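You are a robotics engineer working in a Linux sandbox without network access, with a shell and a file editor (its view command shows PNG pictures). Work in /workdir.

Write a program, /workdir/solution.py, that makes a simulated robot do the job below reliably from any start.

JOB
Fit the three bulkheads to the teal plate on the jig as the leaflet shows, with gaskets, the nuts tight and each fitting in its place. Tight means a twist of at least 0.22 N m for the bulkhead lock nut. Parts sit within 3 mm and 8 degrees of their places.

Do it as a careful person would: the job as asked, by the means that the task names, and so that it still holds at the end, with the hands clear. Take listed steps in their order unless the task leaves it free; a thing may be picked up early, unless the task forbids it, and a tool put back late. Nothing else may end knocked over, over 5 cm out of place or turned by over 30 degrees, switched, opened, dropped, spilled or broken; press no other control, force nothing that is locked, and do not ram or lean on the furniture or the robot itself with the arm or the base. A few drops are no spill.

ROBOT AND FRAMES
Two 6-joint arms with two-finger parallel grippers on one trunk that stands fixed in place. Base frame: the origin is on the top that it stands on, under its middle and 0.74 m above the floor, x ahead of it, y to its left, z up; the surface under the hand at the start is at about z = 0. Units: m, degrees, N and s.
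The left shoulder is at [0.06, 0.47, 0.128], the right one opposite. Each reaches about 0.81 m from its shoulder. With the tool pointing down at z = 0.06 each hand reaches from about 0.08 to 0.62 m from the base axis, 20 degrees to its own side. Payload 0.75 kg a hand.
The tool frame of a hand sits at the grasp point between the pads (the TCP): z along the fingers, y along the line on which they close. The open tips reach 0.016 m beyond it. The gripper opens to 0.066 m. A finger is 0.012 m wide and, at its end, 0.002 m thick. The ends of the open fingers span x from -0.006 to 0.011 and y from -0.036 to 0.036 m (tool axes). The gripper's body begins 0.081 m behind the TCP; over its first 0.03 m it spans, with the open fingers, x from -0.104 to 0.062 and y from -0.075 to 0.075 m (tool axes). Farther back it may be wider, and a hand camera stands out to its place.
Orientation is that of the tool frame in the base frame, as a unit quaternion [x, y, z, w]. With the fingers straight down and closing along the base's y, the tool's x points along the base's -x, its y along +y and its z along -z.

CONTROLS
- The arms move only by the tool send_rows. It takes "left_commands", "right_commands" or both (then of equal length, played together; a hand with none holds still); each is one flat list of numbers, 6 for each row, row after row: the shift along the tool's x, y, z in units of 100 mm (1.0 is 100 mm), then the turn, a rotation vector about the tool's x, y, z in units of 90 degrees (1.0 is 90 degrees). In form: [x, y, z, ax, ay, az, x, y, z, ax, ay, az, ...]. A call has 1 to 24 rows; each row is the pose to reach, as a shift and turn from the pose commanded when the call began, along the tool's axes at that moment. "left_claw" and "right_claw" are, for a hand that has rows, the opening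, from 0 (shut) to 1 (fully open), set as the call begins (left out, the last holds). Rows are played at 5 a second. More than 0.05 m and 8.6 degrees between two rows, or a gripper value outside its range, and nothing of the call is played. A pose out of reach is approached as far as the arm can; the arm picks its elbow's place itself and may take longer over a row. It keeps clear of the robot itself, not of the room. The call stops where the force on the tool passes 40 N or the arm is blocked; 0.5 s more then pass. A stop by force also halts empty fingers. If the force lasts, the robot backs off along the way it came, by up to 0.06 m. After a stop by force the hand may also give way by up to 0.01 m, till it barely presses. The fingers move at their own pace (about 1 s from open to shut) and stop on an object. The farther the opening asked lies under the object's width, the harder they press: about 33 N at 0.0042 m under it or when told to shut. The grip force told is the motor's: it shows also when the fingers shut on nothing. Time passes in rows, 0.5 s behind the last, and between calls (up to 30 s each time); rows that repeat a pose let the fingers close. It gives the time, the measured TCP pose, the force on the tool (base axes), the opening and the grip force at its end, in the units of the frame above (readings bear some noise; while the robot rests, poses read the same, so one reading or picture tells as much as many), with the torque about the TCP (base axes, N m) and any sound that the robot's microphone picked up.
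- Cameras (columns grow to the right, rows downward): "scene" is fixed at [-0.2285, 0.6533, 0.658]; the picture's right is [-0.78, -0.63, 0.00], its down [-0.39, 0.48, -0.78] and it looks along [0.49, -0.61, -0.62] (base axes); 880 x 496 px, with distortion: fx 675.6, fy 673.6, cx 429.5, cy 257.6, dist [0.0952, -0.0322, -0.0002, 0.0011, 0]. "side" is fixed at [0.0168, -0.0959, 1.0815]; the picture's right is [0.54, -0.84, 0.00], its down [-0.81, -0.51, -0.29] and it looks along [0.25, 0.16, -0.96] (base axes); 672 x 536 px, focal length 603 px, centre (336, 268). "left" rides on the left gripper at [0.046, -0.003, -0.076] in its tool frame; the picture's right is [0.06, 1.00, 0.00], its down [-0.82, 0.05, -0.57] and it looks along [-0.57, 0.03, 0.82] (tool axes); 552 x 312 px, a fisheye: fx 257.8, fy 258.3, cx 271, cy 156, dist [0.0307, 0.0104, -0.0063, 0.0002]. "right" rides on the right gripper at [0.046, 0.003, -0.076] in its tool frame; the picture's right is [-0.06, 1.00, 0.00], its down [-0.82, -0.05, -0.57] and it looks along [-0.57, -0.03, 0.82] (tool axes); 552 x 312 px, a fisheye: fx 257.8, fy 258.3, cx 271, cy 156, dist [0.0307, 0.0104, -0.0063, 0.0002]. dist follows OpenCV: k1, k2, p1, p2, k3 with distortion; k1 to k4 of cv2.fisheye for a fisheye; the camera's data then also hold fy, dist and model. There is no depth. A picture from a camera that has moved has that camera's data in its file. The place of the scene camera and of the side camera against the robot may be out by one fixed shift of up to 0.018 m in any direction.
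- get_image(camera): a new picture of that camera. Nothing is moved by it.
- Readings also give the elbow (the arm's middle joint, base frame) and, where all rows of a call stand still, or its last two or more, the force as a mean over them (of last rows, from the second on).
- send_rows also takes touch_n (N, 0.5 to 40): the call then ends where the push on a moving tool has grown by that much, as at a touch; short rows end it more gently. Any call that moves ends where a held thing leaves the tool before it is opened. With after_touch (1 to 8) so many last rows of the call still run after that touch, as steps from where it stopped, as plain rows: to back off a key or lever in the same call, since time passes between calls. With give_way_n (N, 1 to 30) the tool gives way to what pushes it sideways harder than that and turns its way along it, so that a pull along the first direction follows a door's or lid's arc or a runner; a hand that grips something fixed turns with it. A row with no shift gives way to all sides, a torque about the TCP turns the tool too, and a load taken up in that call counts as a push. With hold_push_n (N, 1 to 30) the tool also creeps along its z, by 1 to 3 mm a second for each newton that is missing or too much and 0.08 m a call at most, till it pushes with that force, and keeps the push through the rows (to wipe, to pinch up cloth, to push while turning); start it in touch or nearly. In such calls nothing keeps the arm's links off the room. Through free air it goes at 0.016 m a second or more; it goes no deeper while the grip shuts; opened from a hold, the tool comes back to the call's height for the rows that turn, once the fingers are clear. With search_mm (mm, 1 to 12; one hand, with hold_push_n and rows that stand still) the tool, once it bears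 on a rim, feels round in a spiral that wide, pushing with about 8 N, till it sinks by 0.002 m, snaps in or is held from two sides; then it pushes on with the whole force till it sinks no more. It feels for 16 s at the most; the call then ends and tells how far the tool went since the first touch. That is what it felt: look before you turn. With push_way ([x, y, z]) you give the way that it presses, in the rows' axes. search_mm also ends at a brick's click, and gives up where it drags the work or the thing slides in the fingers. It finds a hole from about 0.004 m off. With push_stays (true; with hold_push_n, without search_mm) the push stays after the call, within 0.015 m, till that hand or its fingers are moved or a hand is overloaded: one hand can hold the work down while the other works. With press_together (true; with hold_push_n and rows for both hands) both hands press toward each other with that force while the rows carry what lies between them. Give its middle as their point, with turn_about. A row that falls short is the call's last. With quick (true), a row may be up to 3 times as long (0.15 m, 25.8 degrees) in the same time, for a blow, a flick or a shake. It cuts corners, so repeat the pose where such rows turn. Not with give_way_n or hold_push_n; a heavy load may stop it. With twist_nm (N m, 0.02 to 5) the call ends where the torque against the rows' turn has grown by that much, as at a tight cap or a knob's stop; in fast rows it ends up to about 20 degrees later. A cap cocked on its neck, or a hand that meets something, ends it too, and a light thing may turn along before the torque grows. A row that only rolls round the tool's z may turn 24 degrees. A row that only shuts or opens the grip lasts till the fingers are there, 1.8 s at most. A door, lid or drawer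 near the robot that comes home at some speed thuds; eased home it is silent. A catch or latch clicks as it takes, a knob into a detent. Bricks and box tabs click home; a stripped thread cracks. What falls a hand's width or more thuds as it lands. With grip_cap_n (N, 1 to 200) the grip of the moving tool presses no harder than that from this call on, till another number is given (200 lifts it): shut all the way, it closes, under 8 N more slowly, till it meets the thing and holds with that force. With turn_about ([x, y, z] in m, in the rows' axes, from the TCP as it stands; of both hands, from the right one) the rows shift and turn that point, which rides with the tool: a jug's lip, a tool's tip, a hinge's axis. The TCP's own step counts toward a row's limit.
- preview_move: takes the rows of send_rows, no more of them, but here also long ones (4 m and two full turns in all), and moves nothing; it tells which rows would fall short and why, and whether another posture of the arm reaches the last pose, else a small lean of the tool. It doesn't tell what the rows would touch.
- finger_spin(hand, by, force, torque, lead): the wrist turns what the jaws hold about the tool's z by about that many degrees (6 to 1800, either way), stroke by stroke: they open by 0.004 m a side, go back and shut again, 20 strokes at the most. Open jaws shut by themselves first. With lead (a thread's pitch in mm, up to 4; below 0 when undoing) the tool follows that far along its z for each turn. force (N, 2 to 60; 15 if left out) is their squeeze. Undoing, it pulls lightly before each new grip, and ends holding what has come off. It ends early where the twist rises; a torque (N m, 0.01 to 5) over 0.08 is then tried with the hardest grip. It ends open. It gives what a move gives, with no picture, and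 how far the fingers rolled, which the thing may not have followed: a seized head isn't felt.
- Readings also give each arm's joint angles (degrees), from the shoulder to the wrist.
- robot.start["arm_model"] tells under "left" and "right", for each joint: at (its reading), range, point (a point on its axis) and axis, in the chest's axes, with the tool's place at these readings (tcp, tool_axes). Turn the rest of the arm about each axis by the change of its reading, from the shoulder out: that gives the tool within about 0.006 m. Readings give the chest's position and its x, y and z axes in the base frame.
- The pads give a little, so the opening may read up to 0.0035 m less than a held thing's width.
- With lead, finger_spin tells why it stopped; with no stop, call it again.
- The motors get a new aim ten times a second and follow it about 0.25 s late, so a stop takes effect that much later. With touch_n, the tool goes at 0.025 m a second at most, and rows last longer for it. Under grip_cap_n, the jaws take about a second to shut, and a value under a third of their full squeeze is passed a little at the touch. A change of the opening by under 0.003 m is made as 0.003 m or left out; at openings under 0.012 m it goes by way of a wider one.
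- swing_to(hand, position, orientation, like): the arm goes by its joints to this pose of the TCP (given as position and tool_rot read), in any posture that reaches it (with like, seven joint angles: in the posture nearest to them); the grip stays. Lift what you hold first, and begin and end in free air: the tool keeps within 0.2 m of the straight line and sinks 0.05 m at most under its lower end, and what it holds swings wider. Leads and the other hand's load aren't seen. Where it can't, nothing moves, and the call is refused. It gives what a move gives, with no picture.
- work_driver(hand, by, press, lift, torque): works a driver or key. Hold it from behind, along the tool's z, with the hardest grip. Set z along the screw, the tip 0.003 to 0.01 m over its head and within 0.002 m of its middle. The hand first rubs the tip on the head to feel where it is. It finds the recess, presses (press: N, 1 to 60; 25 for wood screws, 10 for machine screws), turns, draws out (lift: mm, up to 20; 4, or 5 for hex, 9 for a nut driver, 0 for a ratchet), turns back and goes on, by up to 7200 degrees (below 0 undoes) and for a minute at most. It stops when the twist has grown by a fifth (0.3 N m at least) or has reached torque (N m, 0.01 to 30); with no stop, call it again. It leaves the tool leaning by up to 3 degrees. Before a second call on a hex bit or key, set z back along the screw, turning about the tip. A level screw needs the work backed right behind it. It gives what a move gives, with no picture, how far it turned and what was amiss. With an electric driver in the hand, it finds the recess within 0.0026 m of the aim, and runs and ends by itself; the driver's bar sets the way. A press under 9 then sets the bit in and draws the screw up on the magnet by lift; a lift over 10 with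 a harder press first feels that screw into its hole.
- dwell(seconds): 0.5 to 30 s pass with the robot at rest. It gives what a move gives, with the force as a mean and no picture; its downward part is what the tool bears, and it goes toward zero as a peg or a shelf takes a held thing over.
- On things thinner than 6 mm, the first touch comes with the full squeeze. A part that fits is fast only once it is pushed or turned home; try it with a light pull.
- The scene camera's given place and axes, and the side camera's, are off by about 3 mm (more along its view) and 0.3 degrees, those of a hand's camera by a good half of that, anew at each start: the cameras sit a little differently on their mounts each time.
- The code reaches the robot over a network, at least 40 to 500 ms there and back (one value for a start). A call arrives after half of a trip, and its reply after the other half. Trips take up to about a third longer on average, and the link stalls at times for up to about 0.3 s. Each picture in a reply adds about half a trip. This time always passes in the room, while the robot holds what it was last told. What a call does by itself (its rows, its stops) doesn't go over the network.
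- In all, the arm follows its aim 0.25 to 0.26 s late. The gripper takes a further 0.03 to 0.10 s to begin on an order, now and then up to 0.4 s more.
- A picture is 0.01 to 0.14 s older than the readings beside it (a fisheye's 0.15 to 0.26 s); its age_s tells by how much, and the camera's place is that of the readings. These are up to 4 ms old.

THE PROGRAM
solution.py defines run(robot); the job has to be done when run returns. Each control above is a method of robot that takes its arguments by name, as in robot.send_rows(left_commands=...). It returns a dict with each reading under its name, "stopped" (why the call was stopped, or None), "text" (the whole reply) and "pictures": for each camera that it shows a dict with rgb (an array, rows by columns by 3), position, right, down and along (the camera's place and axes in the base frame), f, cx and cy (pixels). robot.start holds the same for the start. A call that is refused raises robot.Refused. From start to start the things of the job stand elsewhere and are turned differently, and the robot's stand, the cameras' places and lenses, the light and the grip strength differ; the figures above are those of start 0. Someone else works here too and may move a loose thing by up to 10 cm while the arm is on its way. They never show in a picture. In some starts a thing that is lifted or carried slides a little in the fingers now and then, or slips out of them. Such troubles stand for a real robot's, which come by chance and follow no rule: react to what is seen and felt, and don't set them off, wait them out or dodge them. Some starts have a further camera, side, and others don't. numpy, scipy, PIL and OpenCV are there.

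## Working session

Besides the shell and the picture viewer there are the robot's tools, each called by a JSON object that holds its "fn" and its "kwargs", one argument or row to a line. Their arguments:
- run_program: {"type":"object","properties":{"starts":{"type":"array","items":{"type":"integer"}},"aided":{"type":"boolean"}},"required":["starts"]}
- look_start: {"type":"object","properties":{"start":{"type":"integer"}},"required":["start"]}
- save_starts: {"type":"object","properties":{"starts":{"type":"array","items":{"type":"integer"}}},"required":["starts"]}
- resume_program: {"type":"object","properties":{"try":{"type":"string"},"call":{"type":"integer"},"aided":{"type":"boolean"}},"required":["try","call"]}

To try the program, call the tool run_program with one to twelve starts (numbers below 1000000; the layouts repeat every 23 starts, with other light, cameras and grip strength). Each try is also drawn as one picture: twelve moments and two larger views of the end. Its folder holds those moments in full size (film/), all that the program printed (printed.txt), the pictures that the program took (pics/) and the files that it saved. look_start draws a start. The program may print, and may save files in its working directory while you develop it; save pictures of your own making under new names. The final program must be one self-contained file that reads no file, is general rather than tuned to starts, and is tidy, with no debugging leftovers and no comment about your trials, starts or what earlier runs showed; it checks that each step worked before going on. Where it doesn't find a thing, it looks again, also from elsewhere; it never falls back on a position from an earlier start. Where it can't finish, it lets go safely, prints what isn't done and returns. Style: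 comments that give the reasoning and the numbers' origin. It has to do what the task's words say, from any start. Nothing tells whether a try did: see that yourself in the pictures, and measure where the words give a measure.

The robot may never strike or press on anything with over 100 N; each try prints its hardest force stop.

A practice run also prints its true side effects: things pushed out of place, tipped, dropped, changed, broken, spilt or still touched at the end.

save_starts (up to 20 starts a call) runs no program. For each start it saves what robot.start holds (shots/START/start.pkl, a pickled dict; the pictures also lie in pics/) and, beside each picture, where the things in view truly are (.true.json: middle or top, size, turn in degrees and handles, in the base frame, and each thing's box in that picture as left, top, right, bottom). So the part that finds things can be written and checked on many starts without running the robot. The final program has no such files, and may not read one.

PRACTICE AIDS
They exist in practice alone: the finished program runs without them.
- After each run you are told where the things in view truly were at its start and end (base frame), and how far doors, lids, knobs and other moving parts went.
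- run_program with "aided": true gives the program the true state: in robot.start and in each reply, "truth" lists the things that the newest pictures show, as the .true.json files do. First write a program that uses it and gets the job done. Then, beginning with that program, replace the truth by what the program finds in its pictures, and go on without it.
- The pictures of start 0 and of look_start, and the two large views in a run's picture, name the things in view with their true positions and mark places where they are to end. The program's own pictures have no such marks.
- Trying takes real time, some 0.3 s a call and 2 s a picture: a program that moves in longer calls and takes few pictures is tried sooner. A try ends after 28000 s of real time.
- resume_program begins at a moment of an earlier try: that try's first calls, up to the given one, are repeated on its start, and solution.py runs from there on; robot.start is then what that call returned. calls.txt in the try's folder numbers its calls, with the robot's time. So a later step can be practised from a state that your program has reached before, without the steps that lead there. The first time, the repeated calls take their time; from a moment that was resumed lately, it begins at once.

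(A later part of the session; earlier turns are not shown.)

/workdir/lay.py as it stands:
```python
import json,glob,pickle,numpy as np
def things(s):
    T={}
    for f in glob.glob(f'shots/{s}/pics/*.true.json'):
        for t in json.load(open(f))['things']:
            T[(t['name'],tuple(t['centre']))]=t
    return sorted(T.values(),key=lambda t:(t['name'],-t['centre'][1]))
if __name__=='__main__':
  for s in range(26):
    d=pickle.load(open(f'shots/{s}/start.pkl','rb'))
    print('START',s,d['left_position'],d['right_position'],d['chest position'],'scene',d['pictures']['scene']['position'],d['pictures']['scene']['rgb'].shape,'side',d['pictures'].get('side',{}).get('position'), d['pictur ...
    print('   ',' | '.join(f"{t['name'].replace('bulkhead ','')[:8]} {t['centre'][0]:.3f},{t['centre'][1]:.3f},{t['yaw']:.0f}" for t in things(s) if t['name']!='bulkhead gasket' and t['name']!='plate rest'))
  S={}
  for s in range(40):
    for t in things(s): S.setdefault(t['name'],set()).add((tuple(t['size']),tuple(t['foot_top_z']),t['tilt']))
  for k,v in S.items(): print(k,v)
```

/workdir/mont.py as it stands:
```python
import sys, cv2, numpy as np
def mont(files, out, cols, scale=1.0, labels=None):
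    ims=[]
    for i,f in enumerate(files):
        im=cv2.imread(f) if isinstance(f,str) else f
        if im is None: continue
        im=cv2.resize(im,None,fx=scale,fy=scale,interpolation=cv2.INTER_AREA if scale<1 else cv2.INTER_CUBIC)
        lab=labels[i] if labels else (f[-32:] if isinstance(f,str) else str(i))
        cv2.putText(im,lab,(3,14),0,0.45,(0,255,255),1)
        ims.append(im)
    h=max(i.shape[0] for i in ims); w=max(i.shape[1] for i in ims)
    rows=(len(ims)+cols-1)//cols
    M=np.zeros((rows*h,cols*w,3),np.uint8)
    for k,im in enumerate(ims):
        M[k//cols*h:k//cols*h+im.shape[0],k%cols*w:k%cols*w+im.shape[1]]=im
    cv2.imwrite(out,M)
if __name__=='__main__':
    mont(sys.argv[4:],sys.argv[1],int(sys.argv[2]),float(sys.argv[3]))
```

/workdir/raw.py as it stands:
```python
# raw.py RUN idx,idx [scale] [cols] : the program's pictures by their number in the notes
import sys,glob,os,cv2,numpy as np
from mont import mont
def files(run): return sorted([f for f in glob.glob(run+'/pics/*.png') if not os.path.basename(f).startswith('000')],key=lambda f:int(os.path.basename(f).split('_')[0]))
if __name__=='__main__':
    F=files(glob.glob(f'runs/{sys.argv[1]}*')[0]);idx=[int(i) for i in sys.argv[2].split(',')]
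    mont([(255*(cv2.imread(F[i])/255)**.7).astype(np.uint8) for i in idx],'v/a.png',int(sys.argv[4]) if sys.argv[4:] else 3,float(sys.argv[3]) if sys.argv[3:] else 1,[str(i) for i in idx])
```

View /workdir/runs/039_start1010/film.png

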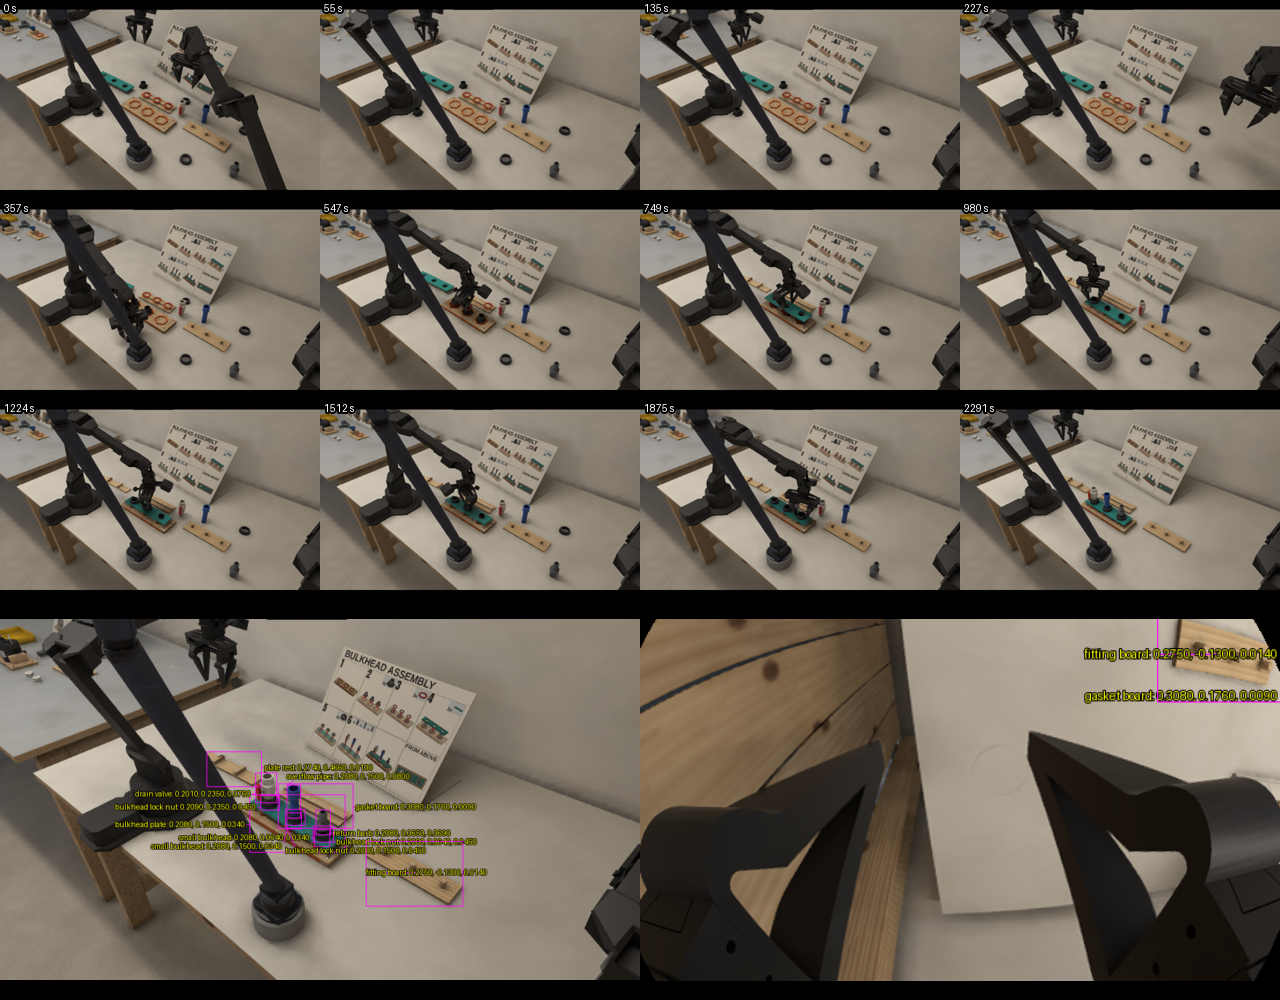

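{"fn": "run_program", "kwargs": {
  "starts": [1012,1013,1014,1015,1016,1017,1018,1019,1020,1021,1022],
  "aided": false
}}

```text
start 1012: the program ran to its end; ended at 1819 s after 993 calls; force stops 0; side effects: none; picture: runs/040_start1012/film.png
truly, at the start (base frame, m): bulkhead plate middle [0.364, 0.324, 0.024], turned -64.0 degrees; small bulkhead middle [0.01, 0.125, 0.016], turned -156.0 degrees; bulkhead gasket middle [0.362, 0.123, 0.019], turned -88.0 degrees; small bulkhead middle [0.187, 0.31, 0.016], turned -119.0 degrees; bulkhead gasket middle [0.364, 0.053, 0.019], turned -88.0 degrees; small bulkhead middle [0.098, 0.31, 0.016], turned -115.0 degrees; bulkhead gasket middle [0.367, -0.017, 0.019], turned -88.0 degrees; drain valve middle [0.399, -0.355, 0.044], turned 83.0 degrees; overflow pipe middle [0.184, -0.183, 0.048], turned 125.0 degrees; return barb middle [0.349, -0.161, 0.037], turned -87.0 degrees; bulkhead lock nut middle [0.151, -0.275, 0.008], turned 119.0 degrees; bulkhead lock nut middle [0.096, 0.011, 0.008], turned -59.0 degrees; bulkhead lock nut middle [0.259, -0.427, 0.008], turned 154.0 degrees; gasket board middle [0.364, 0.053, 0.009], turned -88.0 degrees; fitting board middle [0.275, -0.23, 0.014], turned -90.0 degrees; plate rest middle [0.364, 0.324, 0.01], turned -64.0 degrees
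truly, at the end (base frame, m): bulkhead plate middle [0.209, 0.05, 0.034], turned -90.0 degrees; small bulkhead middle [0.208, -0.035, 0.034], turned 87.0 degrees; bulkhead gasket middle [0.208, 0.135, 0.028], turned -63.0 degrees; small bulkhead middle [0.208, 0.135, 0.034], turned -153.0 degrees; bulkhead gasket middle [0.208, 0.05, 0.028], turned -153.0 degrees; small bulkhead middle [0.208, 0.05, 0.034], turned -93.0 degrees; bulkhead gasket middle [0.208, -0.036, 0.028], turned -99.0 degrees; drain valve middle [0.2, 0.135, 0.076], turned -92.0 degrees; overflow pipe middle [0.208, 0.05, 0.08], turned 173.0 degrees; return barb middle [0.208, -0.035, 0.069], turned -43.0 degrees; bulkhead lock nut middle [0.208, 0.05, 0.045], turned 47.0 degrees; bulkhead lock nut middle [0.208, 0.135, 0.045], turned -97.0 degrees; bulkhead lock nut middle [0.208, -0.035, 0.045], turned -156.0 degrees; plate rest middle [0.364, 0.324, 0.01], turned -64.0 degrees; fitting board middle [0.275, -0.23, 0.014], turned -90.0 degrees
All parts are fitted.

start 1013: the program ran to its end; ended at 1429 s after 864 calls; force stops 0; side effects: none; picture: runs/040_start1013/film.png
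truly, at the start (base frame, m): bulkhead plate middle [0.193, 0.333, 0.024], turned -95.0 degrees; small bulkhead middle [0.044, 0.118, 0.016], turned 116.0 degrees; bulkhead gasket middle [0.264, 0.078, 0.019], turned -94.0 degrees; small bulkhead middle [0.328, 0.153, 0.016], turned -93.0 degrees; bulkhead gasket middle [0.26, 0.008, 0.019], turned -94.0 degrees; small bulkhead middle [0.329, 0.301, 0.016], turned 3.0 degrees; bulkhead gasket middle [0.255, -0.062, 0.019], turned -94.0 degrees; drain valve middle [0.41, -0.297, 0.044], turned 104.0 degrees; overflow pipe middle [0.132, -0.359, 0.048], turned 140.0 degrees; return barb middle [0.281, -0.418, 0.037], turned -34.0 degrees; bulkhead lock nut middle [0.023, -0.265, 0.008], turned 172.0 degrees; bulkhead lock nut middle [0.09, -0.104, 0.008], turned 158.0 degrees; bulkhead lock nut middle [0.319, -0.207, 0.008], turned -73.0 degrees; bulkhead leaflet middle [0.487, 0.096, 0.133], turned -94.0 degrees; gasket board middle [0.26, 0.008, 0.009], turned -94.0 degrees; fitting board middle [0.225, -0.28, 0.014], turned -90.0 degrees
truly, at the end (base frame, m): bulkhead plate middle [0.159, 0.001, 0.034], turned -90.0 degrees; small bulkhead middle [0.158, -0.085, 0.034], turned 147.0 degrees; bulkhead gasket middle [0.158, 0.086, 0.028], turned -78.0 degrees; small bulkhead middle [0.158, 0.0, 0.034], turned -153.0 degrees; bulkhead gasket middle [0.157, 0.0, 0.028], turned -107.0 degrees; small bulkhead middle [0.158, 0.085, 0.034], turned -33.0 degrees; bulkhead gasket middle [0.158, -0.084, 0.028], turned -111.0 degrees; drain valve middle [0.15, 0.085, 0.076], turned -88.0 degrees; overflow pipe middle [0.158, -0.001, 0.08], turned 158.0 degrees; return barb middle [0.158, -0.085, 0.069], turned 15.0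 degrees; bulkhead lock nut middle [0.158, -0.085, 0.045], turned 138.0 degrees; bulkhead lock nut middle [0.158, 0.085, 0.045], turned 74.0 degrees; bulkhead lock nut middle [0.158, 0.0, 0.045], turned -51.0 degrees; plate rest middle [0.193, 0.333, 0.01], turned -95.0 degrees; fitting board middle [0.225, -0.28, 0.014], turned -90.0 degrees
All parts are fitted.

start 1014: the program ran to its end; ended at 1992 s after 1013 calls; force stops 0; side effects: none; picture: runs/040_start1014/film.png
truly, at the start (base frame, m): bulkhead plate middle [0.25, 0.306, 0.024], turned -91.0 degrees; small bulkhead middle [0.121, 0.145, 0.016], turned -59.0 degrees; bulkhead gasket middle [0.31, 0.066, 0.019], turned -92.0 degrees; small bulkhead middle [0.385, 0.342, 0.016], turned -12.0 degrees; bulkhead gasket middle [0.308, -0.004, 0.019], turned -92.0 degrees; small bulkhead middle [0.156, 0.309, 0.016], turned 153.0 degrees; bulkhead gasket middle [0.305, -0.074, 0.019], turned -92.0 degrees; drain valve middle [0.236, -0.269, 0.044], turned -11.0 degrees; overflow pipe middle [0.369, -0.214, 0.056], turned -174.0 degrees; return barb middle [0.392, 0.031, 0.037], turned -55.0 degrees; bulkhead lock nut middle [0.328, -0.452, 0.008], turned 159.0 degrees; bulkhead lock nut middle [-0.017, -0.22, 0.008], turned 19.0 degrees; bulkhead lock nut middle [0.221, -0.348, 0.008], turned 33.0 degrees; gasket board middle [0.308, -0.004, 0.009], turned -92.0 degrees; fitting board middle [0.378, -0.248, 0.014], turned -111.0 degrees; plate rest middle [0.25, 0.306, 0.01], turned -91.0 degrees
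truly, at the end (base frame, m): bulkhead plate middle [0.209, 0.0, 0.034], turned -90.0 degrees; small bulkhead middle [0.208, -0.085, 0.034], turned -91.0 degrees; bulkhead gasket middle [0.208, 0.086, 0.028], turned -75.0 degrees; small bulkhead middle [0.208, 0.085, 0.034], turned -33.0 degrees; bulkhead gasket middle [0.208, 0.0, 0.028], turned -78.0 degrees; small bulkhead middle [0.208, 0.0, 0.034], turned 147.0 degrees; bulkhead gasket middle [0.209, -0.086, 0.028], turned -111.0 degrees; drain valve middle [0.079, -0.012, 0.015], turned -17.0 degrees; overflow pipe middle [0.208, 0.0, 0.08], turned -142.0 degrees; return barb middle [0.208, -0.085, 0.069], turned -105.0 degrees; bulkhead lock nut middle [0.208, -0.085, 0.045], turned -130.0 degrees; bulkhead lock nut middle [0.208, 0.085, 0.045], turned -137.0 degrees; bulkhead lock nut middle [0.208, 0.0, 0.045], turned 39.0 degrees; plate rest middle [0.25, 0.306, 0.01], turned -91.0 degrees; fitting board middle [0.378, -0.248, 0.014], turned -111.0 degrees
Stopped: found no valve that can be taken. Not done: valve at station 1.

start 1015: the program ran to its end; ended at 2035 s after 1094 calls; force stops 1, the hardest at 40 N; side effects: none; picture: runs/040_start1015/film.png
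truly, at the start (base frame, m): bulkhead plate middle [0.282, 0.247, 0.024], turned -61.0 degrees; small bulkhead middle [0.15, 0.357, 0.016], turned 1.0 degrees; bulkhead gasket middle [0.315, 0.07, 0.019], turned -90.0 degrees; small bulkhead middle [0.08, 0.087, 0.016], turned 40.0 degrees; bulkhead gasket middle [0.315, 0.0, 0.019], turned -90.0 degrees; small bulkhead middle [-0.012, 0.245, 0.016], turned -103.0 degrees; bulkhead gasket middle [0.315, -0.07, 0.019], turned -90.0 degrees; drain valve middle [0.071, -0.336, 0.044], turned 8.0 degrees; overflow pipe middle [0.111, -0.174, 0.048], turned -176.0 degrees; return barb middle [0.295, -0.235, 0.045], turned 101.0 degrees; bulkhead lock nut middle [0.194, -0.318, 0.008], turned 34.0 degrees; bulkhead lock nut middle [0.39, -0.066, 0.008], turned 172.0 degrees; bulkhead lock nut middle [0.45, -0.25, 0.008], turned 95.0 degrees; gasket board middle [0.315, 0.0, 0.009], turned -90.0 degrees; bulkhead leaflet middle [0.537, 0.094, 0.133], turned -91.0 degrees; plate rest middle [0.282, 0.247, 0.01], turned -61.0 degrees
truly, at the end (base frame, m): bulkhead plate middle [0.208, 0.0, 0.034], turned -90.0 degrees; small bulkhead middle [0.208, 0.085, 0.034], turned -31.0 degrees; bulkhead gasket middle [0.208, 0.085, 0.028], turned -73.0 degrees; small bulkhead middle [0.208, -0.085, 0.034], turned -93.0 degrees; bulkhead gasket middle [0.208, 0.0, 0.028], turned -82.0 degrees; small bulkhead middle [0.208, 0.0, 0.034], turned -91.0 degrees; bulkhead gasket middle [0.208, -0.085, 0.028], turned -136.0 degrees; drain valve middle [0.2, 0.084, 0.076], turned -90.0 degrees; overflow pipe middle [0.208, 0.0, 0.08], turned 172.0 degrees; return barb middle [0.208, -0.085, 0.069], turned 134.0 degrees; bulkhead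 lock nut middle [0.208, -0.085, 0.045], turned 55.0 degrees; bulkhead lock nut middle [0.208, 0.085, 0.045], turned 81.0 degrees; bulkhead lock nut middle [0.208, 0.0, 0.045], turned 134.0 degrees; fitting board middle [0.276, -0.293, 0.014], turned -92.0 degrees; plate rest middle [0.282, 0.247, 0.01], turned -61.0 degrees
All parts are fitted.

start 1016: the program ran to its end; ended at 1157 s after 548 calls; force stops 0; side effects: none; picture: runs/040_start1016/film.png
truly, at the start (base frame, m): bulkhead plate middle [0.276, 0.177, 0.024], turned -89.0 degrees; small bulkhead middle [0.064, -0.1, 0.016], turned -75.0 degrees; bulkhead gasket middle [0.349, -0.007, 0.019], turned -83.0 degrees; small bulkhead middle [0.049, 0.281, 0.016], turned 172.0 degrees; bulkhead gasket middle [0.358, -0.076, 0.019], turned -83.0 degrees; small bulkhead middle [0.368, 0.081, 0.016], turned 155.0 degrees; bulkhead gasket middle [0.366, -0.146, 0.019], turned -83.0 degrees; drain valve middle [0.052, -0.283, 0.044], turned -127.0 degrees; overflow pipe middle [0.45, -0.355, 0.048], turned -61.0 degrees; return barb middle [0.206, -0.412, 0.037], turned -66.0 degrees; bulkhead lock nut middle [0.177, -0.292, 0.008], turned -51.0 degrees; bulkhead lock nut middle [0.076, -0.194, 0.008], turned 112.0 degrees; bulkhead lock nut middle [0.367, -0.324, 0.008], turned -148.0 degrees; gasket board middle [0.358, -0.076, 0.009], turned -83.0 degrees; fitting board middle [0.275, -0.38, 0.014], turned -90.0 degrees; plate rest middle [0.276, 0.177, 0.01], turned -89.0 degrees
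truly, at the end (base frame, m): bulkhead plate middle [0.276, 0.177, 0.024], turned -89.0 degrees; small bulkhead middle [0.208, -0.185, 0.034], turned -149.0 degrees; bulkhead gasket middle [0.256, -0.038, 0.018], turned -109.0 degrees; small bulkhead middle [0.208, -0.015, 0.034], turned -150.0 degrees; bulkhead gasket middle [0.208, -0.014, 0.028], turned -94.0 degrees; small bulkhead middle [0.208, -0.099, 0.034], turned 150.0 degrees; bulkhead gasket middle [0.208, -0.099, 0.028], turned -109.0 degrees; drain valve middle [0.052, -0.283, 0.044], turned -127.0 degrees; overflow pipe middle [0.45, -0.355, 0.048], turned -61.0 degrees; return barb middle [0.206, -0.412, 0.037], turned -66.0 degrees; bulkhead lock nut middle [0.177, -0.292, 0.008], turned -51.0 degrees; bulkhead lock nut middle [0.076, -0.194, 0.008], turned 112.0 degrees; bulkhead lock nut middle [0.367, -0.324, 0.008], turned -148.0 degrees; fitting board middle [0.275, -0.38, 0.014], turned -90.0 degrees; plate rest middle [0.276, 0.177, 0.01], turned -89.0 degrees
Stopped: found no gasket that can be taken. Not done: gasket at station 3, plate at station 2, nut at station 1, nut at station 2, nut at station 3, barb at station 3, pipe at station 2, valve at station 1.

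start 1017: the program ran to its end; ended at 1920 s after 1122 calls; force stops 0; side effects: none; picture: runs/040_start1017/film.png
truly, at the start (base frame, m): bulkhead plate middle [0.232, 0.338, 0.024], turned -92.0 degrees; small bulkhead middle [0.108, 0.086, 0.016], turned 4.0 degrees; bulkhead gasket middle [0.315, 0.12, 0.019], turned -90.0 degrees; small bulkhead middle [0.102, 0.203, 0.016], turned 22.0 degrees; bulkhead gasket middle [0.315, 0.05, 0.019], turned -90.0 degrees; small bulkhead middle [0.405, 0.177, 0.016], turned -34.0 degrees; bulkhead gasket middle [0.315, -0.02, 0.019], turned -90.0 degrees; drain valve middle [0.093, -0.062, 0.044], turned -159.0 degrees; overflow pipe middle [0.094, -0.17, 0.048], turned -89.0 degrees; return barb middle [0.19, -0.31, 0.037], turned 146.0 degrees; bulkhead lock nut middle [0.376, -0.099, 0.008], turned -45.0 degrees; bulkhead lock nut middle [0.371, -0.178, 0.008], turned 56.0 degrees; bulkhead lock nut middle [0.02, -0.311, 0.008], turned -164.0 degrees; fitting board middle [0.275, -0.23, 0.014], turned -90.0 degrees; gasket board middle [0.315, 0.05, 0.009], turned -90.0 degrees; bulkhead leaflet middle [0.568, -0.052, 0.133], turned -89.0 degrees
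truly, at the end (base frame, m): bulkhead plate middle [0.208, 0.049, 0.034], turned -90.0 degrees; small bulkhead middle [0.208, 0.05, 0.034], turned 28.0 degrees; bulkhead gasket middle [0.208, 0.135, 0.028], turned -73.0 degrees; small bulkhead middle [0.208, -0.035, 0.034], turned 30.0 degrees; bulkhead gasket middle [0.208, 0.05, 0.028], turned -78.0 degrees; small bulkhead middle [0.208, 0.135, 0.034], turned -31.0 degrees; bulkhead gasket middle [0.207, -0.035, 0.028], turned -109.0 degrees; drain valve middle [0.2, 0.135, 0.076], turned -91.0 degrees; overflow pipe middle [0.208, 0.05, 0.08], turned -52.0 degrees; return barb middle [0.208, -0.035, 0.069], turned 177.0 degrees; bulkhead lock nut middle [0.208, 0.135, 0.045], turned -150.0 degrees; bulkhead lock nut middle [0.208, 0.05, 0.045], turned -73.0 degrees; bulkhead lock nut middle [0.208, -0.035, 0.045], turned 161.0 degrees; plate rest middle [0.232, 0.338, 0.01], turned -92.0 degrees; fitting board middle [0.275, -0.23, 0.014], turned -90.0 degrees
All parts are fitted.

start 1018: the program ran to its end; ended at 1402 s after 862 calls; force stops 1, the hardest at 78 N; side effects: none; picture: runs/040_start1018/film.png
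truly, at the start (base frame, m): bulkhead plate middle [0.219, 0.215, 0.024], turned -100.0 degrees; small bulkhead middle [0.019, 0.271, 0.016], turned 138.0 degrees; bulkhead gasket middle [0.315, -0.03, 0.019], turned -90.0 degrees; small bulkhead middle [0.378, 0.064, 0.016], turned -37.0 degrees; bulkhead gasket middle [0.315, -0.1, 0.019], turned -90.0 degrees; small bulkhead middle [0.096, 0.033, 0.016], turned 97.0 degrees; bulkhead gasket middle [0.315, -0.17, 0.019], turned -90.0 degrees; drain valve middle [0.296, -0.248, 0.044], turned 27.0 degrees; overflow pipe middle [0.396, -0.015, 0.048], turned 69.0 degrees; return barb middle [0.365, -0.278, 0.037], turned -116.0 degrees; bulkhead lock nut middle [0.261, -0.563, 0.008], turned -20.0 degrees; bulkhead lock nut middle [0.077, -0.257, 0.008], turned -150.0 degrees; bulkhead lock nut middle [0.165, -0.291, 0.008], turned 146.0 degrees; gasket board middle [0.315, -0.1, 0.009], turned -90.0 degrees; plate rest middle [0.219, 0.215, 0.01], turned -100.0 degrees; bulkhead leaflet middle [0.584, -0.074, 0.133], turned -101.0 degrees
truly, at the end (base frame, m): bulkhead plate middle [0.209, -0.101, 0.034], turned -90.0 degrees; small bulkhead middle [0.208, -0.015, 0.034], turned 147.0 degrees; bulkhead gasket middle [0.207, -0.014, 0.028], turned -97.0 degrees; small bulkhead middle [0.208, -0.1, 0.034], turned -33.0 degrees; bulkhead gasket middle [0.208, -0.1, 0.028], turned -113.0 degrees; small bulkhead middle [0.208, -0.185, 0.034], turned 147.0 degrees; bulkhead gasket middle [0.208, -0.184, 0.028], turned 56.0 degrees; drain valve middle [0.2, -0.015, 0.076], turned -90.0 degrees; overflow pipe middle [0.208, -0.1, 0.08], turned 84.0 degrees; return barb middle [0.208, -0.185, 0.069], turned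 -86.0 degrees; bulkhead lock nut middle [0.208, -0.185, 0.045], turned 62.0 degrees; bulkhead lock nut middle [0.208, -0.015, 0.045], turned -174.0 degrees; bulkhead lock nut middle [0.208, -0.1, 0.045], turned 143.0 degrees; fitting board middle [0.275, -0.38, 0.014], turned -90.0 degrees; plate rest middle [0.219, 0.215, 0.01], turned -100.0 degrees
All parts are fitted.

start 1019: the program ran to its end; ended at 2108 s after 991 calls; force stops 1, the hardest at 40 N; side effects: none; picture: runs/040_start1019/film.png
truly, at the start (base frame, m): bulkhead plate middle [0.299, 0.117, 0.024], turned -79.0 degrees; small bulkhead middle [0.104, 0.243, 0.016], turned -87.0 degrees; bulkhead gasket middle [0.323, -0.074, 0.019], turned -96.0 degrees; small bulkhead middle [0.432, -0.035, 0.016], turned -8.0 degrees; bulkhead gasket middle [0.316, -0.144, 0.019], turned -96.0 degrees; small bulkhead middle [0.064, 0.138, 0.016], turned -46.0 degrees; bulkhead gasket middle [0.309, -0.213, 0.019], turned -96.0 degrees; drain valve middle [0.274, -0.501, 0.052], turned 151.0 degrees; overflow pipe middle [0.13, -0.103, 0.048], turned 131.0 degrees; return barb middle [0.241, -0.368, 0.045], turned -154.0 degrees; bulkhead lock nut middle [0.354, -0.412, 0.008], turned -82.0 degrees; bulkhead lock nut middle [0.359, -0.6, 0.008], turned 174.0 degrees; bulkhead lock nut middle [0.127, -0.268, 0.008], turned -9.0 degrees; fitting board middle [0.25, -0.41, 0.014], turned -74.0 degrees; gasket board middle [0.316, -0.144, 0.009], turned -96.0 degrees; bulkhead leaflet middle [0.585, -0.103, 0.133], turned -94.0 degrees
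truly, at the end (base frame, m): bulkhead plate middle [0.209, -0.15, 0.034], turned -90.0 degrees; small bulkhead middle [0.208, -0.065, 0.034], turned -92.0 degrees; bulkhead gasket middle [0.208, -0.065, 0.028], turned -160.0 degrees; small bulkhead middle [0.208, -0.235, 0.034], turned 27.0 degrees; bulkhead gasket middle [0.208, -0.15, 0.028], turned -110.0 degrees; small bulkhead middle [0.208, -0.15, 0.034], turned 27.0 degrees; bulkhead gasket middle [0.209, -0.235, 0.028], turned -130.0 degrees; drain valve middle [0.2, -0.066, 0.076], turned -85.0 degrees; overflow pipe middle [0.208, -0.15, 0.08], turned 130.0 degrees; return barb middle [0.208, -0.235, 0.069], turned -121.0 degrees; bulkhead lock nut middle [0.208, -0.15, 0.045], turned -43.0 degrees; bulkhead lock nut middle [0.208, -0.235, 0.045], turned -114.0 degrees; bulkhead lock nut middle [0.208, -0.065, 0.045], turned 25.0 degrees; fitting board middle [0.25, -0.41, 0.014], turned -74.0 degrees; gasket board middle [0.316, -0.144, 0.009], turned -96.0 degrees
All parts are fitted.

start 1020: the simulator could not run this start; take another

start 1021: the program ran to its end; ended at 1731 s after 845 calls; force stops 1, the hardest at 40 N; side effects: none; picture: runs/040_start1021/film.png
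truly, at the start (base frame, m): bulkhead plate middle [0.253, 0.404, 0.024], turned -80.0 degrees; small bulkhead middle [0.021, 0.133, 0.016], turned 147.0 degrees; bulkhead gasket middle [0.31, 0.077, 0.019], turned -89.0 degrees; small bulkhead middle [0.059, 0.301, 0.016], turned 163.0 degrees; bulkhead gasket middle [0.312, 0.007, 0.019], turned -89.0 degrees; small bulkhead middle [0.316, 0.222, 0.016], turned -129.0 degrees; bulkhead gasket middle [0.314, -0.063, 0.019], turned -89.0 degrees; drain valve middle [0.152, -0.294, 0.026], turned -89.0 degrees; overflow pipe middle [0.25, -0.218, 0.056], turned -163.0 degrees; return barb middle [0.411, -0.045, 0.037], turned -170.0 degrees; bulkhead lock nut middle [0.11, -0.22, 0.008], turned 27.0 degrees; bulkhead lock nut middle [0.355, -0.366, 0.008], turned -24.0 degrees; bulkhead lock nut middle [0.377, -0.169, 0.008], turned -66.0 degrees; gasket board middle [0.312, 0.007, 0.009], turned -89.0 degrees; fitting board middle [0.271, -0.226, 0.014], turned -89.0 degrees; plate rest middle [0.253, 0.404, 0.01], turned -80.0 degrees
truly, at the end (base frame, m): bulkhead plate middle [0.209, 0.05, 0.034], turned -90.0 degrees; small bulkhead middle [0.208, -0.035, 0.034], turned 147.0 degrees; bulkhead gasket middle [0.209, 0.135, 0.028], turned -70.0 degrees; small bulkhead middle [0.208, 0.135, 0.034], turned -152.0 degrees; bulkhead gasket middle [0.208, 0.05, 0.028], turned -64.0 degrees; small bulkhead middle [0.208, 0.05, 0.034], turned -153.0 degrees; bulkhead gasket middle [0.208, -0.035, 0.028], turned -98.0 degrees; drain valve middle [0.153, -0.298, 0.026], turned -88.0 degrees; overflow pipe middle [0.208, 0.05, 0.08], turned -97.0 degrees; return barb middle [0.208, -0.035, 0.069], turned 120.0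 degrees; bulkhead lock nut middle [0.208, 0.05, 0.045], turned -70.0 degrees; bulkhead lock nut middle [0.208, -0.035, 0.045], turned 27.0 degrees; bulkhead lock nut middle [0.208, 0.135, 0.045], turned -88.0 degrees; plate rest middle [0.253, 0.404, 0.01], turned -80.0 degrees; fitting board middle [0.271, -0.226, 0.014], turned -89.0 degrees
Stopped: the right arm was stopped. Not done: valve at station 1.
While clearing off: the right arm was stopped
While clearing off: the right arm was stopped
While clearing off: the right arm was stopped

start 1022: the program ran to its end; ended at 1244 s after 712 calls; force stops 1, the hardest at 40 N; side effects: none; picture: runs/040_start1022/film.png
truly, at the start (base frame, m): bulkhead plate middle [0.26, 0.283, 0.024], turned -84.0 degrees; small bulkhead middle [0.056, 0.186, 0.016], turned 102.0 degrees; bulkhead gasket middle [0.357, 0.049, 0.019], turned -93.0 degrees; small bulkhead middle [0.108, 0.299, 0.016], turned -106.0 degrees; bulkhead gasket middle [0.353, -0.02, 0.019], turned -93.0 degrees; small bulkhead middle [0.49, 0.204, 0.016], turned -140.0 degrees; bulkhead gasket middle [0.349, -0.09, 0.019], turned -93.0 degrees; drain valve middle [0.36, -0.365, 0.044], turned 177.0 degrees; overflow pipe middle [0.363, -0.175, 0.048], turned -86.0 degrees; return barb middle [0.036, -0.312, 0.037], turned 98.0 degrees; bulkhead lock nut middle [0.047, -0.163, 0.008], turned 174.0 degrees; bulkhead lock nut middle [0.152, -0.245, 0.008], turned 4.0 degrees; bulkhead lock nut middle [0.366, -0.27, 0.008], turned -168.0 degrees; gasket board middle [0.353, -0.02, 0.009], turned -93.0 degrees; bulkhead leaflet middle [0.568, -0.075, 0.133], turned -99.0 degrees; fitting board middle [0.275, -0.33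, 0.014], turned -90.0 degrees
truly, at the end (base frame, m): bulkhead plate middle [0.209, -0.051, 0.034], turned -90.0 degrees; small bulkhead middle [0.208, -0.135, 0.034], turned 88.0 degrees; bulkhead gasket middle [0.207, 0.035, 0.028], turned -90.0 degrees; small bulkhead middle [0.208, 0.035, 0.034], turned -93.0 degrees; bulkhead gasket middle [0.208, -0.051, 0.028], turned -113.0 degrees; small bulkhead middle [0.208, -0.05, 0.034], turned 147.0 degrees; bulkhead gasket middle [0.209, -0.135, 0.028], turned -111.0 degrees; drain valve middle [0.2, 0.036, 0.076], turned -96.0 degrees; overflow pipe middle [0.208, -0.05, 0.08], turned -52.0 degrees; return barb middle [0.208, -0.134, 0.069], turned 61.0 degrees; bulkhead lock nut middle [0.208, 0.035, 0.045], turned 161.0 degrees; bulkhead lock nut middle [0.208, -0.05, 0.045], turned -3.0 degrees; bulkhead lock nut middle [0.208, -0.135, 0.045], turned -162.0 degrees; fitting board middle [0.275, -0.33, 0.014], turned -90.0 degrees; plate rest middle [0.26, 0.283, 0.01], turned -84.0 degrees
All parts are fitted.
```

```bash
cd /workdir && ls runs/040_start1021 && cat runs/040_start1021/pics/$(ls runs/040_start1021/pics | grep json | sed -n 20p) && ls runs/040_start1021/pics | tail -12 && tail -60 runs/040_start1021/calls.txt | tr '\n' ';' && cat show.py replay.py ck.py
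```

```text
calls.txt
film
film.png
pics
printed.txt
solution.py
{"position": [0.1385, -0.2679, 0.3377], "right": [-0.5518, -0.8339, -0.0101], "down": [-0.6829, 0.445, 0.5793], "along": [-0.4786, 0.3265, -0.815], "f": 257.8, "cx": 271.0, "cy": 156.0, "fy": 258.3, "dist": [0.0307, 0.0104, -0.0063, 0.0002], "model": "fisheye", "age_s": 0.19}850_left.json
850_left.png
852_left.json
852_left.png
855_left.json
855_left.png
872_left.json
872_left.png
876_right.json
876_right.png
878_right.json
878_right.png
786 1639.2 s send_rows;787 1640.7 s send_rows;788 1642.9 s send_rows;789 1645.2 s send_rows;790 1645.5 s get_image;791 1648.7 s send_rows;792 1649.0 s get_image;793 1651.5 s send_rows;794 1653.0 s send_rows;795 1653.3 s get_image;796 1655.1 s send_rows;797 1656.6 s send_rows;798 1658.1 s send_rows;799 1659.5 s send_rows;800 1661.0 s send_rows;801 1662.5 s send_rows;802 1663.9 s send_rows;803 1665.4 s send_rows;804 1666.9 s send_rows;805 1668.4 s send_rows;806 1669.9 s send_rows;807 1671.4 s send_rows;808 1673.2 s send_rows;809 1675.5 s send_rows;810 1678.0 s send_rows;811 1678.4 s get_image;812 1682.4 s send_rows;813 1685.4 s send_rows;814 1689.5 s send_rows;815 1689.9 s get_image;816 1692.6 s send_rows;817 1693.0 s get_image;818 1694.9 s send_rows;819 1696.4 s send_rows;820 1698.6 s send_rows;821 1700.9 s send_rows;822 1702.7 s send_rows;823 1705.2 s send_rows;824 1706.7 s send_rows;825 1709.2 s send_rows;826 1710.3 s swing_to;827 1711.3 s send_rows;828 1712.4 s swing_to;829 1713.5 s send_rows;830 1714.5 s swing_to;831 1715.6 s send_rows;832 1716.7 s swing_to;833 1717.7 s send_rows;834 1718.8 s swing_to;835 1719.9 s send_rows;836 1721.0 s swing_to;837 1722.0 s send_rows;838 1723.1 s swing_to;839 1724.2 s send_rows;840 1725.2 s swing_to;841 1726.3 s send_rows;842 1727.4 s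 swing_to;843 1728.5 s send_rows;844 1729.5 s swing_to;845 1730.6 s send_rows;# show.py RUN idx,idx,... [scale] [cols] [crop x0,y0,x1,y1] 
from dev import *
import raw
exec(source())
def load(run):
    run=glob.glob(f'/workdir/runs/{run}*')[0] if not run.startswith('/') else run
    start,log,views=pickle.load(open(run+'/log.pkl','rb'));F=raw.files(run)[-len(views):]
    for f,e in zip(F,views): log[e[0]-1][2]['pictures'][e[1]]['file']=f
    return start,log,views
def view_of(start,log,entry):
    call,name,q,gap,snap=entry[:5]
    a=Arm(types.SimpleNamespace(start=start),name);a.gap=gap;pic=dict(log[call-1][2]['pictures'][name])
    if 'rgb' not in pic: pic['rgb']=cv2.imread(pic['file'])[...,::-1].copy()
    a.mount=inverse(a.chain(a.q)[0])@camera_pose(start['pictures'][name])
    if name not in MOUNTS.setdefault(id(start),{}):
        a.given_mount=a.mount;a.gap=OPEN;Scene.find_mount(View(start['pictures'][name],a,a.q,a.mount));MOUNTS[id(start)][name]=a.mount;a.gap=gap
    a.mount=entry[5] if len(entry)>5 else MOUNTS[id(start)][name]
    v=View(pic,a,q,a.mount);parts=[];v.truth=log[call-1][2].get('truth')
    if snap:
        v.T=snap[0]
        for k,T,sc in snap[1]: p=Part(k,T);p.score=sc;parts.append(p)
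    return v,parts
MOUNTS={}
if __name__=='__main__':
    start,log,views=load(sys.argv[1]);ims=[];sc=float(sys.argv[3]) if len(sys.argv)>3 else 1
    idx=[int(i) for i in sys.argv[2].split(',')]
    for i in idx:
        v,parts=view_of(start,log,views[i])
        if 'g' in sys.argv[6:]: v.light=v.light**.55
        im=draw(v,parts if 'r' not in sys.argv[6:] else [],scale=sc,text=False)
        if len(sys.argv)>5 and sys.argv[5]!='-': x0,y0,x1,y1=[int(int(z)*sc) for z in sys.argv[5].split(',')];im=im[y0:y1,x0:x1].copy()
        ims.append(im)
    mont(ims,'v/a.png',int(sys.argv[4]) if len(sys.argv)>4 else 3,1,[str(i) for i in idx])
# replay.py RUN xN : runs the present code against the recorded replies as long as the calls agree in kind
from dev import *
import os
run=glob.glob(f'/workdir/runs/{sys.argv[1]}*')[0];start,log,_=pickle.load(open(run+'/log.pkl','rb'))
code=source()+open('/workdir/src/x_dev.py').read()+open(f'/workdir/src/{sys.argv[2]}.py').read()
os.makedirs('/tmp/rp',exist_ok=True);os.chdir('/tmp/rp');open('sol.py','w').write(code);exec(compile(code,'/tmp/rp/sol.py','exec'))
class Refused(Exception): pass
class Fake:
    def __init__(s): s.start=start;s.i=0;s.Refused=Refused
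    def __getattr__(s,name):
        def call(**k):
            if s.i>=len(log) or log[s.i][0]!=name: raise SystemExit(f'diverged at {s.i}')
            s.i+=1;r=log[s.i-1][2]
            if isinstance(r,str): raise Refused(r)
            return r
        return call
try: run(Fake())
except SystemExit as e: print(e);dump(types.SimpleNamespace(start=start))
from dev import *
exec(source())
def note(*a): pass
def restore(run,call,start=None):
    run=glob.glob(f'runs/{run}*')[0];st=pickle.load(open(f'{run}/ck{call}.pkl','rb'))
    s=pickle.load(open('shots/1/start.pkl','rb'));job=Job(types.SimpleNamespace(start=s))
    def P(d):
        if d: p=Part(d['kind'],d['T']);vars(p).update(d);return p
    for a,d in zip(job.arms,st['arms']):
        for k,v in d.items():
            if k not in('held','parked'): setattr(a,k,v)
        a.held=P(d['held'])
    S=job.scene;S.jig=P(st['jig']);S.loose=[P(d) for d in st['loose']];S.built=[P(d) for d in st['built']]
    S.leaflet,S.votes,S.doubt,job.planner.ridge=st['leaflet'],st['votes'].astype(float),st['doubt'],st['ridge']
    return job
```

View /workdir/runs/040_start1021/film.png

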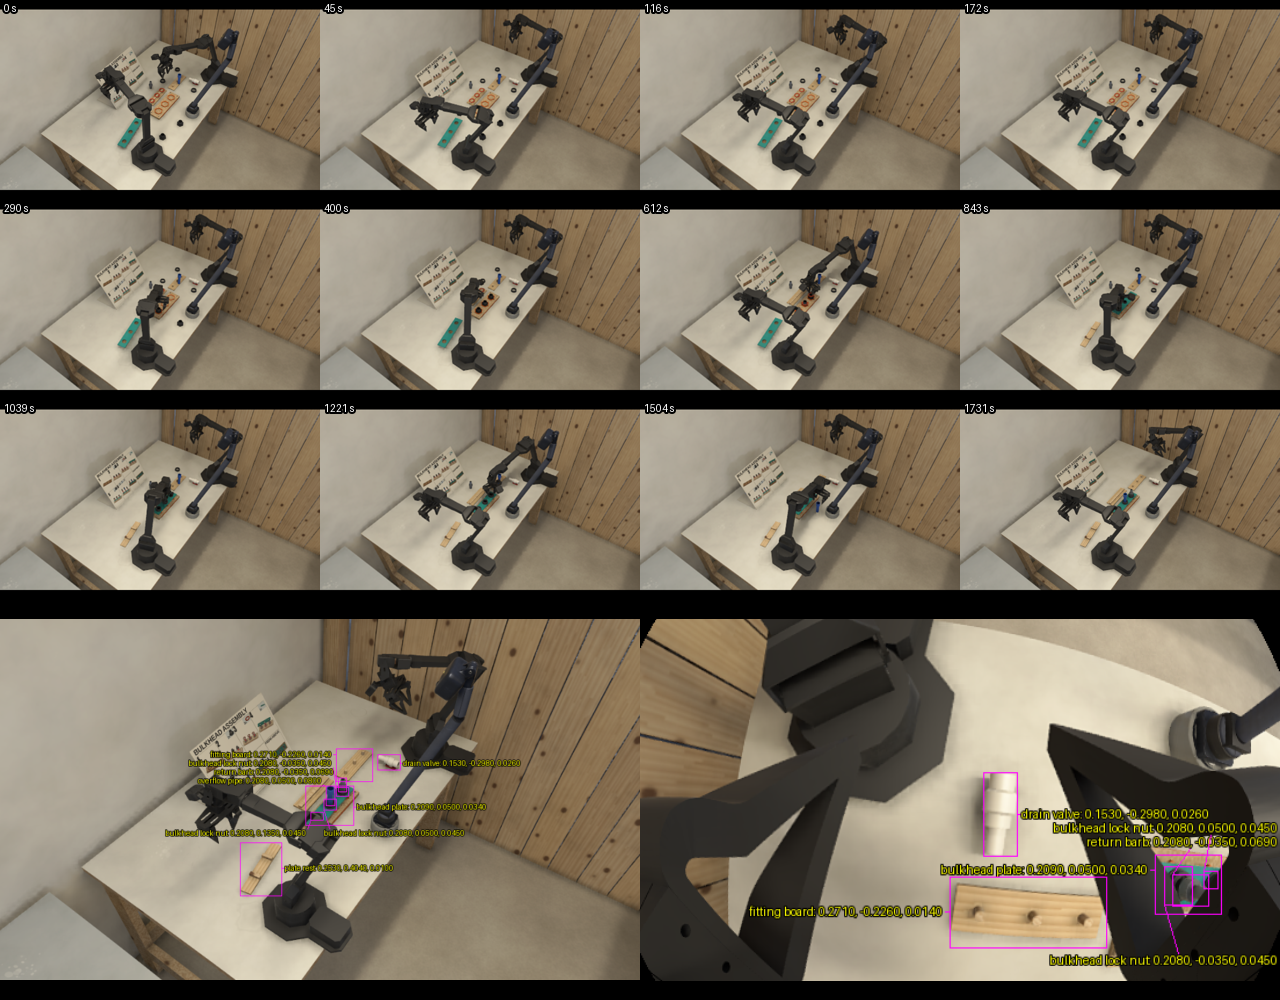

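```bash
cd /workdir && cat dev.py raw.py | head -70; cat > pm.py <<'EOF'
# pm.py RUN a b [cols] [scale]: montage of the program's pictures a..b (index into get_image calls)
from dev import *
import raw
run=glob.glob(f'/workdir/runs/{sys.argv[1]}*')[0];F=raw.files(run)
calls=[int(l.split()[0]) for l in open(run+'/calls.txt') if 'get_image' in l];F=F[-len(calls):]
idx=[int(i) for i in sys.argv[2].split(',')] if ',' in sys.argv[2] else list(range(*map(int,sys.argv[2].split(':'))))
sc=float(sys.argv[4]) if len(sys.argv)>4 else .6
mont([cv2.resize(cv2.imread(F[i]),None,fx=sc,fy=sc,interpolation=cv2.INTER_AREA) for i in idx],'v/a.png',int(sys.argv[3]),1,[f"{i%len(F)} c{calls[i]} {F[i].split('_')[-1][0]}" for i in idx])
print(len(F))
EOF
for s in 1014 1016 1018 1021; do echo $s $(grep -c get_image runs/040_start$s/calls.txt); done; python pm.py 040_start1016 -60:0 6 0.45
```

```text
import pickle,types,time,glob,sys,numpy as np,cv2
from mont import mont
from lay import things
np.set_printoptions(precision=2,suppress=True,linewidth=180)
NAMES={'bulkhead plate':'plate','small bulkhead':'bulkhead','bulkhead gasket':'gasket','drain valve':'valve','overflow pipe':'pipe','return barb':'barb','bulkhead lock nut':'nut','bulkhead leaflet':'leaflet','gasket board':'gboard','fitting board':'fboard','plate rest':'rest'}
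def truth(s):
    T={(t['name'],tuple(np.round(t['centre'],2))):t for t in things(s%23)+(things(s%23+23) if s%23+23<40 else [])}
    return [(NAMES[t['name']],np.array(t['centre']),t) for t in T.values() if t['name'] in NAMES]
def source(): return ''.join(open(f).read() for f in sorted(glob.glob('/workdir/src/[a-h]_*.py')))
def bgr(view): return np.clip(255*view.light**(1/2.2),0,255).astype(np.uint8)[...,::-1].copy()
def draw(view,parts,others=None,scale=1,text=True):
    im=cv2.resize(bgr(view),None,fx=scale,fy=scale,interpolation=cv2.INTER_CUBIC)
    for p in parts:
        e=view.outline(p,parts if others is None else others)
        for u in e['pixel']: cv2.circle(im,tuple((((u+.5)*scale-.5)*16).astype(int)),10,(0,255,0),-1,cv2.LINE_AA,4)
        if len(e) and text: cv2.putText(im,f'{p.kind[:3]}{p.score:.2f}',tuple((e['pixel'].mean(0)*scale+[8,0]).astype(int)),0,.4,(255,0,255),1)
    return im
# raw.py RUN idx,idx [scale] [cols] : the program's pictures by their number in the notes
import sys,glob,os,cv2,numpy as np
from mont import mont
def files(run): return sorted([f for f in glob.glob(run+'/pics/*.png') if not os.path.basename(f).startswith('000')],key=lambda f:int(os.path.basename(f).split('_')[0]))
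if __name__=='__main__':
    F=files(glob.glob(f'runs/{sys.argv[1]}*')[0]);idx=[int(i) for i in sys.argv[2].split(',')]
    mont([(255*(cv2.imread(F[i])/255)**.7).astype(np.uint8) for i in idx],'v/a.png',int(sys.argv[4]) if sys.argv[4:] else 3,float(sys.argv[3]) if sys.argv[3:] else 1,[str(i) for i in idx])
1014 251
1016 188
1018 119
1021 150
188
```

View /workdir/v/a.png

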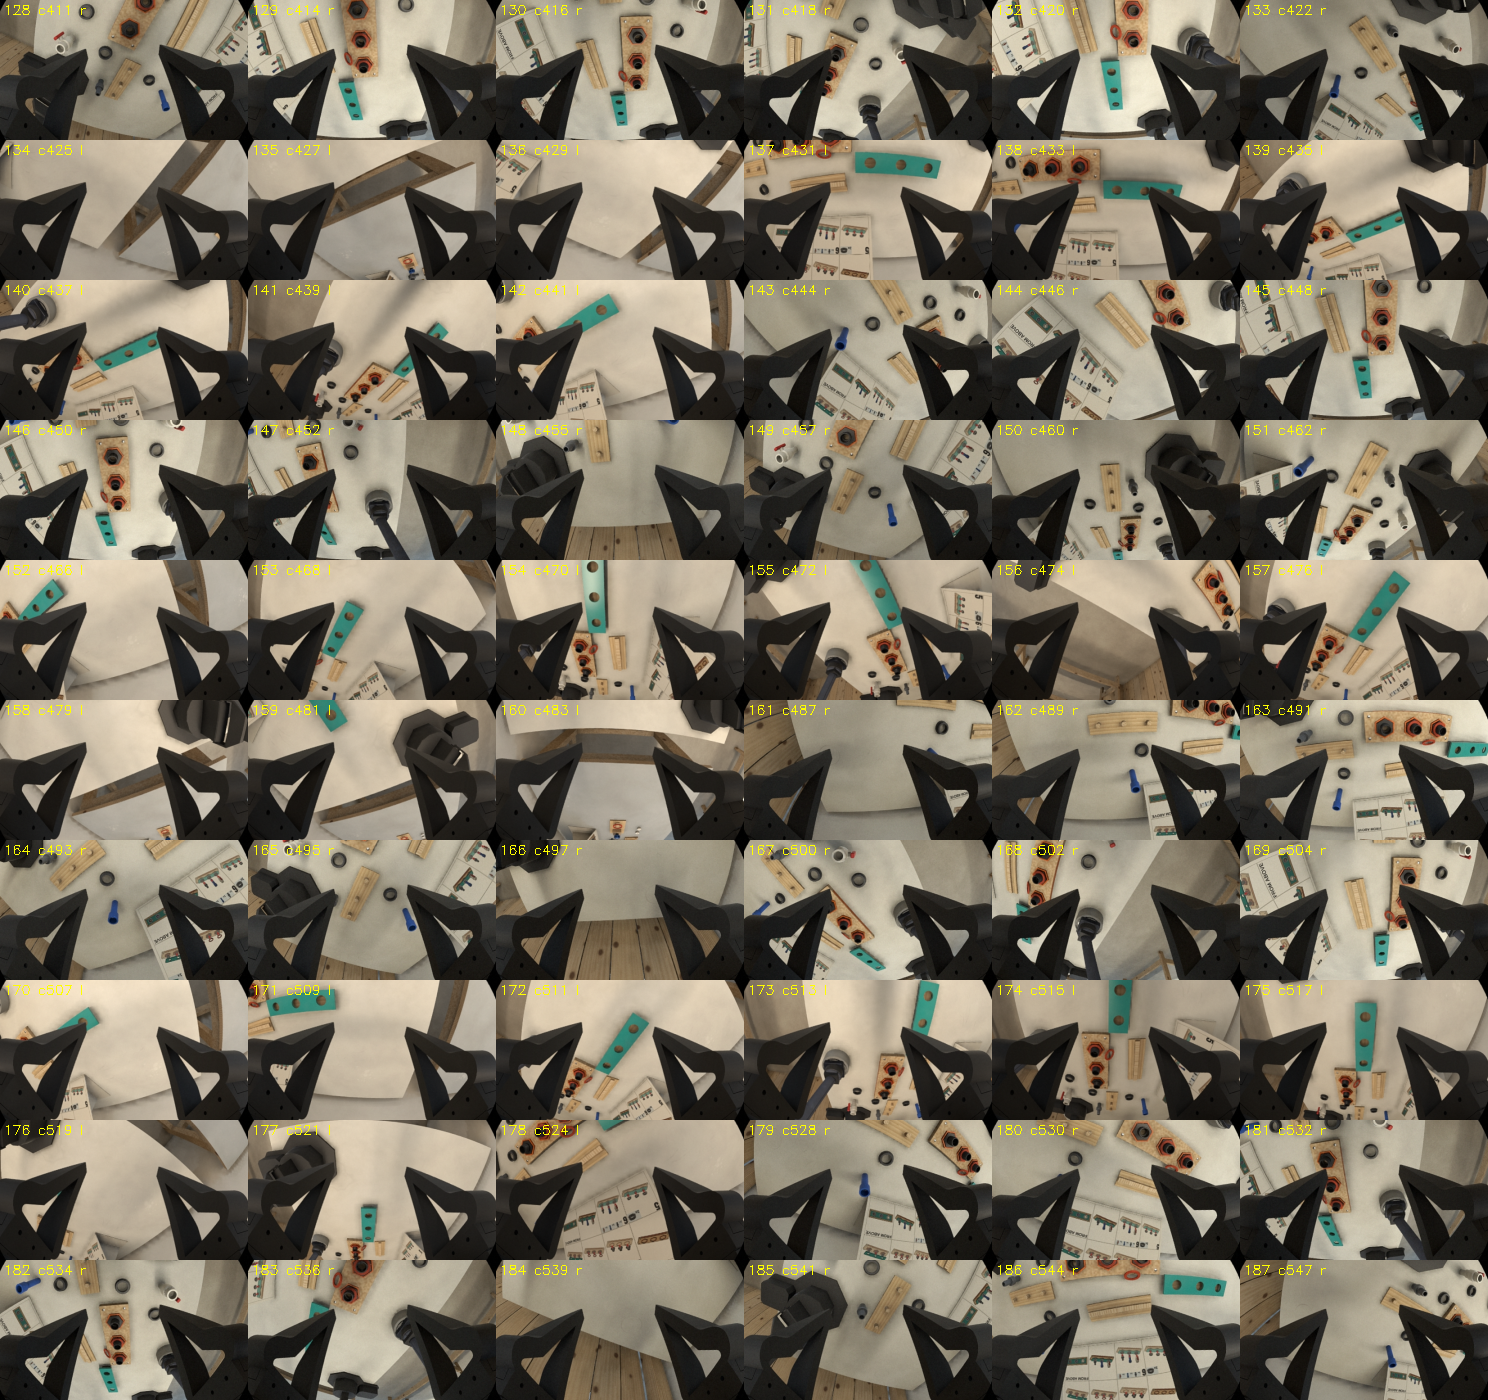

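{"fn": "save_starts", "kwargs": {
  "starts": [1014,1016,1018,1021]
}}

```text
shots/1014: start.pkl, pics/000_scene.true.json, pics/000_right.true.json, pics/000_left.true.json, pics/000_side.true.json
shots/1016: start.pkl, pics/000_scene.true.json, pics/000_right.true.json, pics/000_left.true.json, pics/000_side.true.json
shots/1018: start.pkl, pics/000_scene.true.json, pics/000_right.true.json, pics/000_left.true.json, pics/000_side.true.json
shots/1021: start.pkl, pics/000_scene.true.json, pics/000_right.true.json, pics/000_left.true.json, pics/000_side.true.json
```

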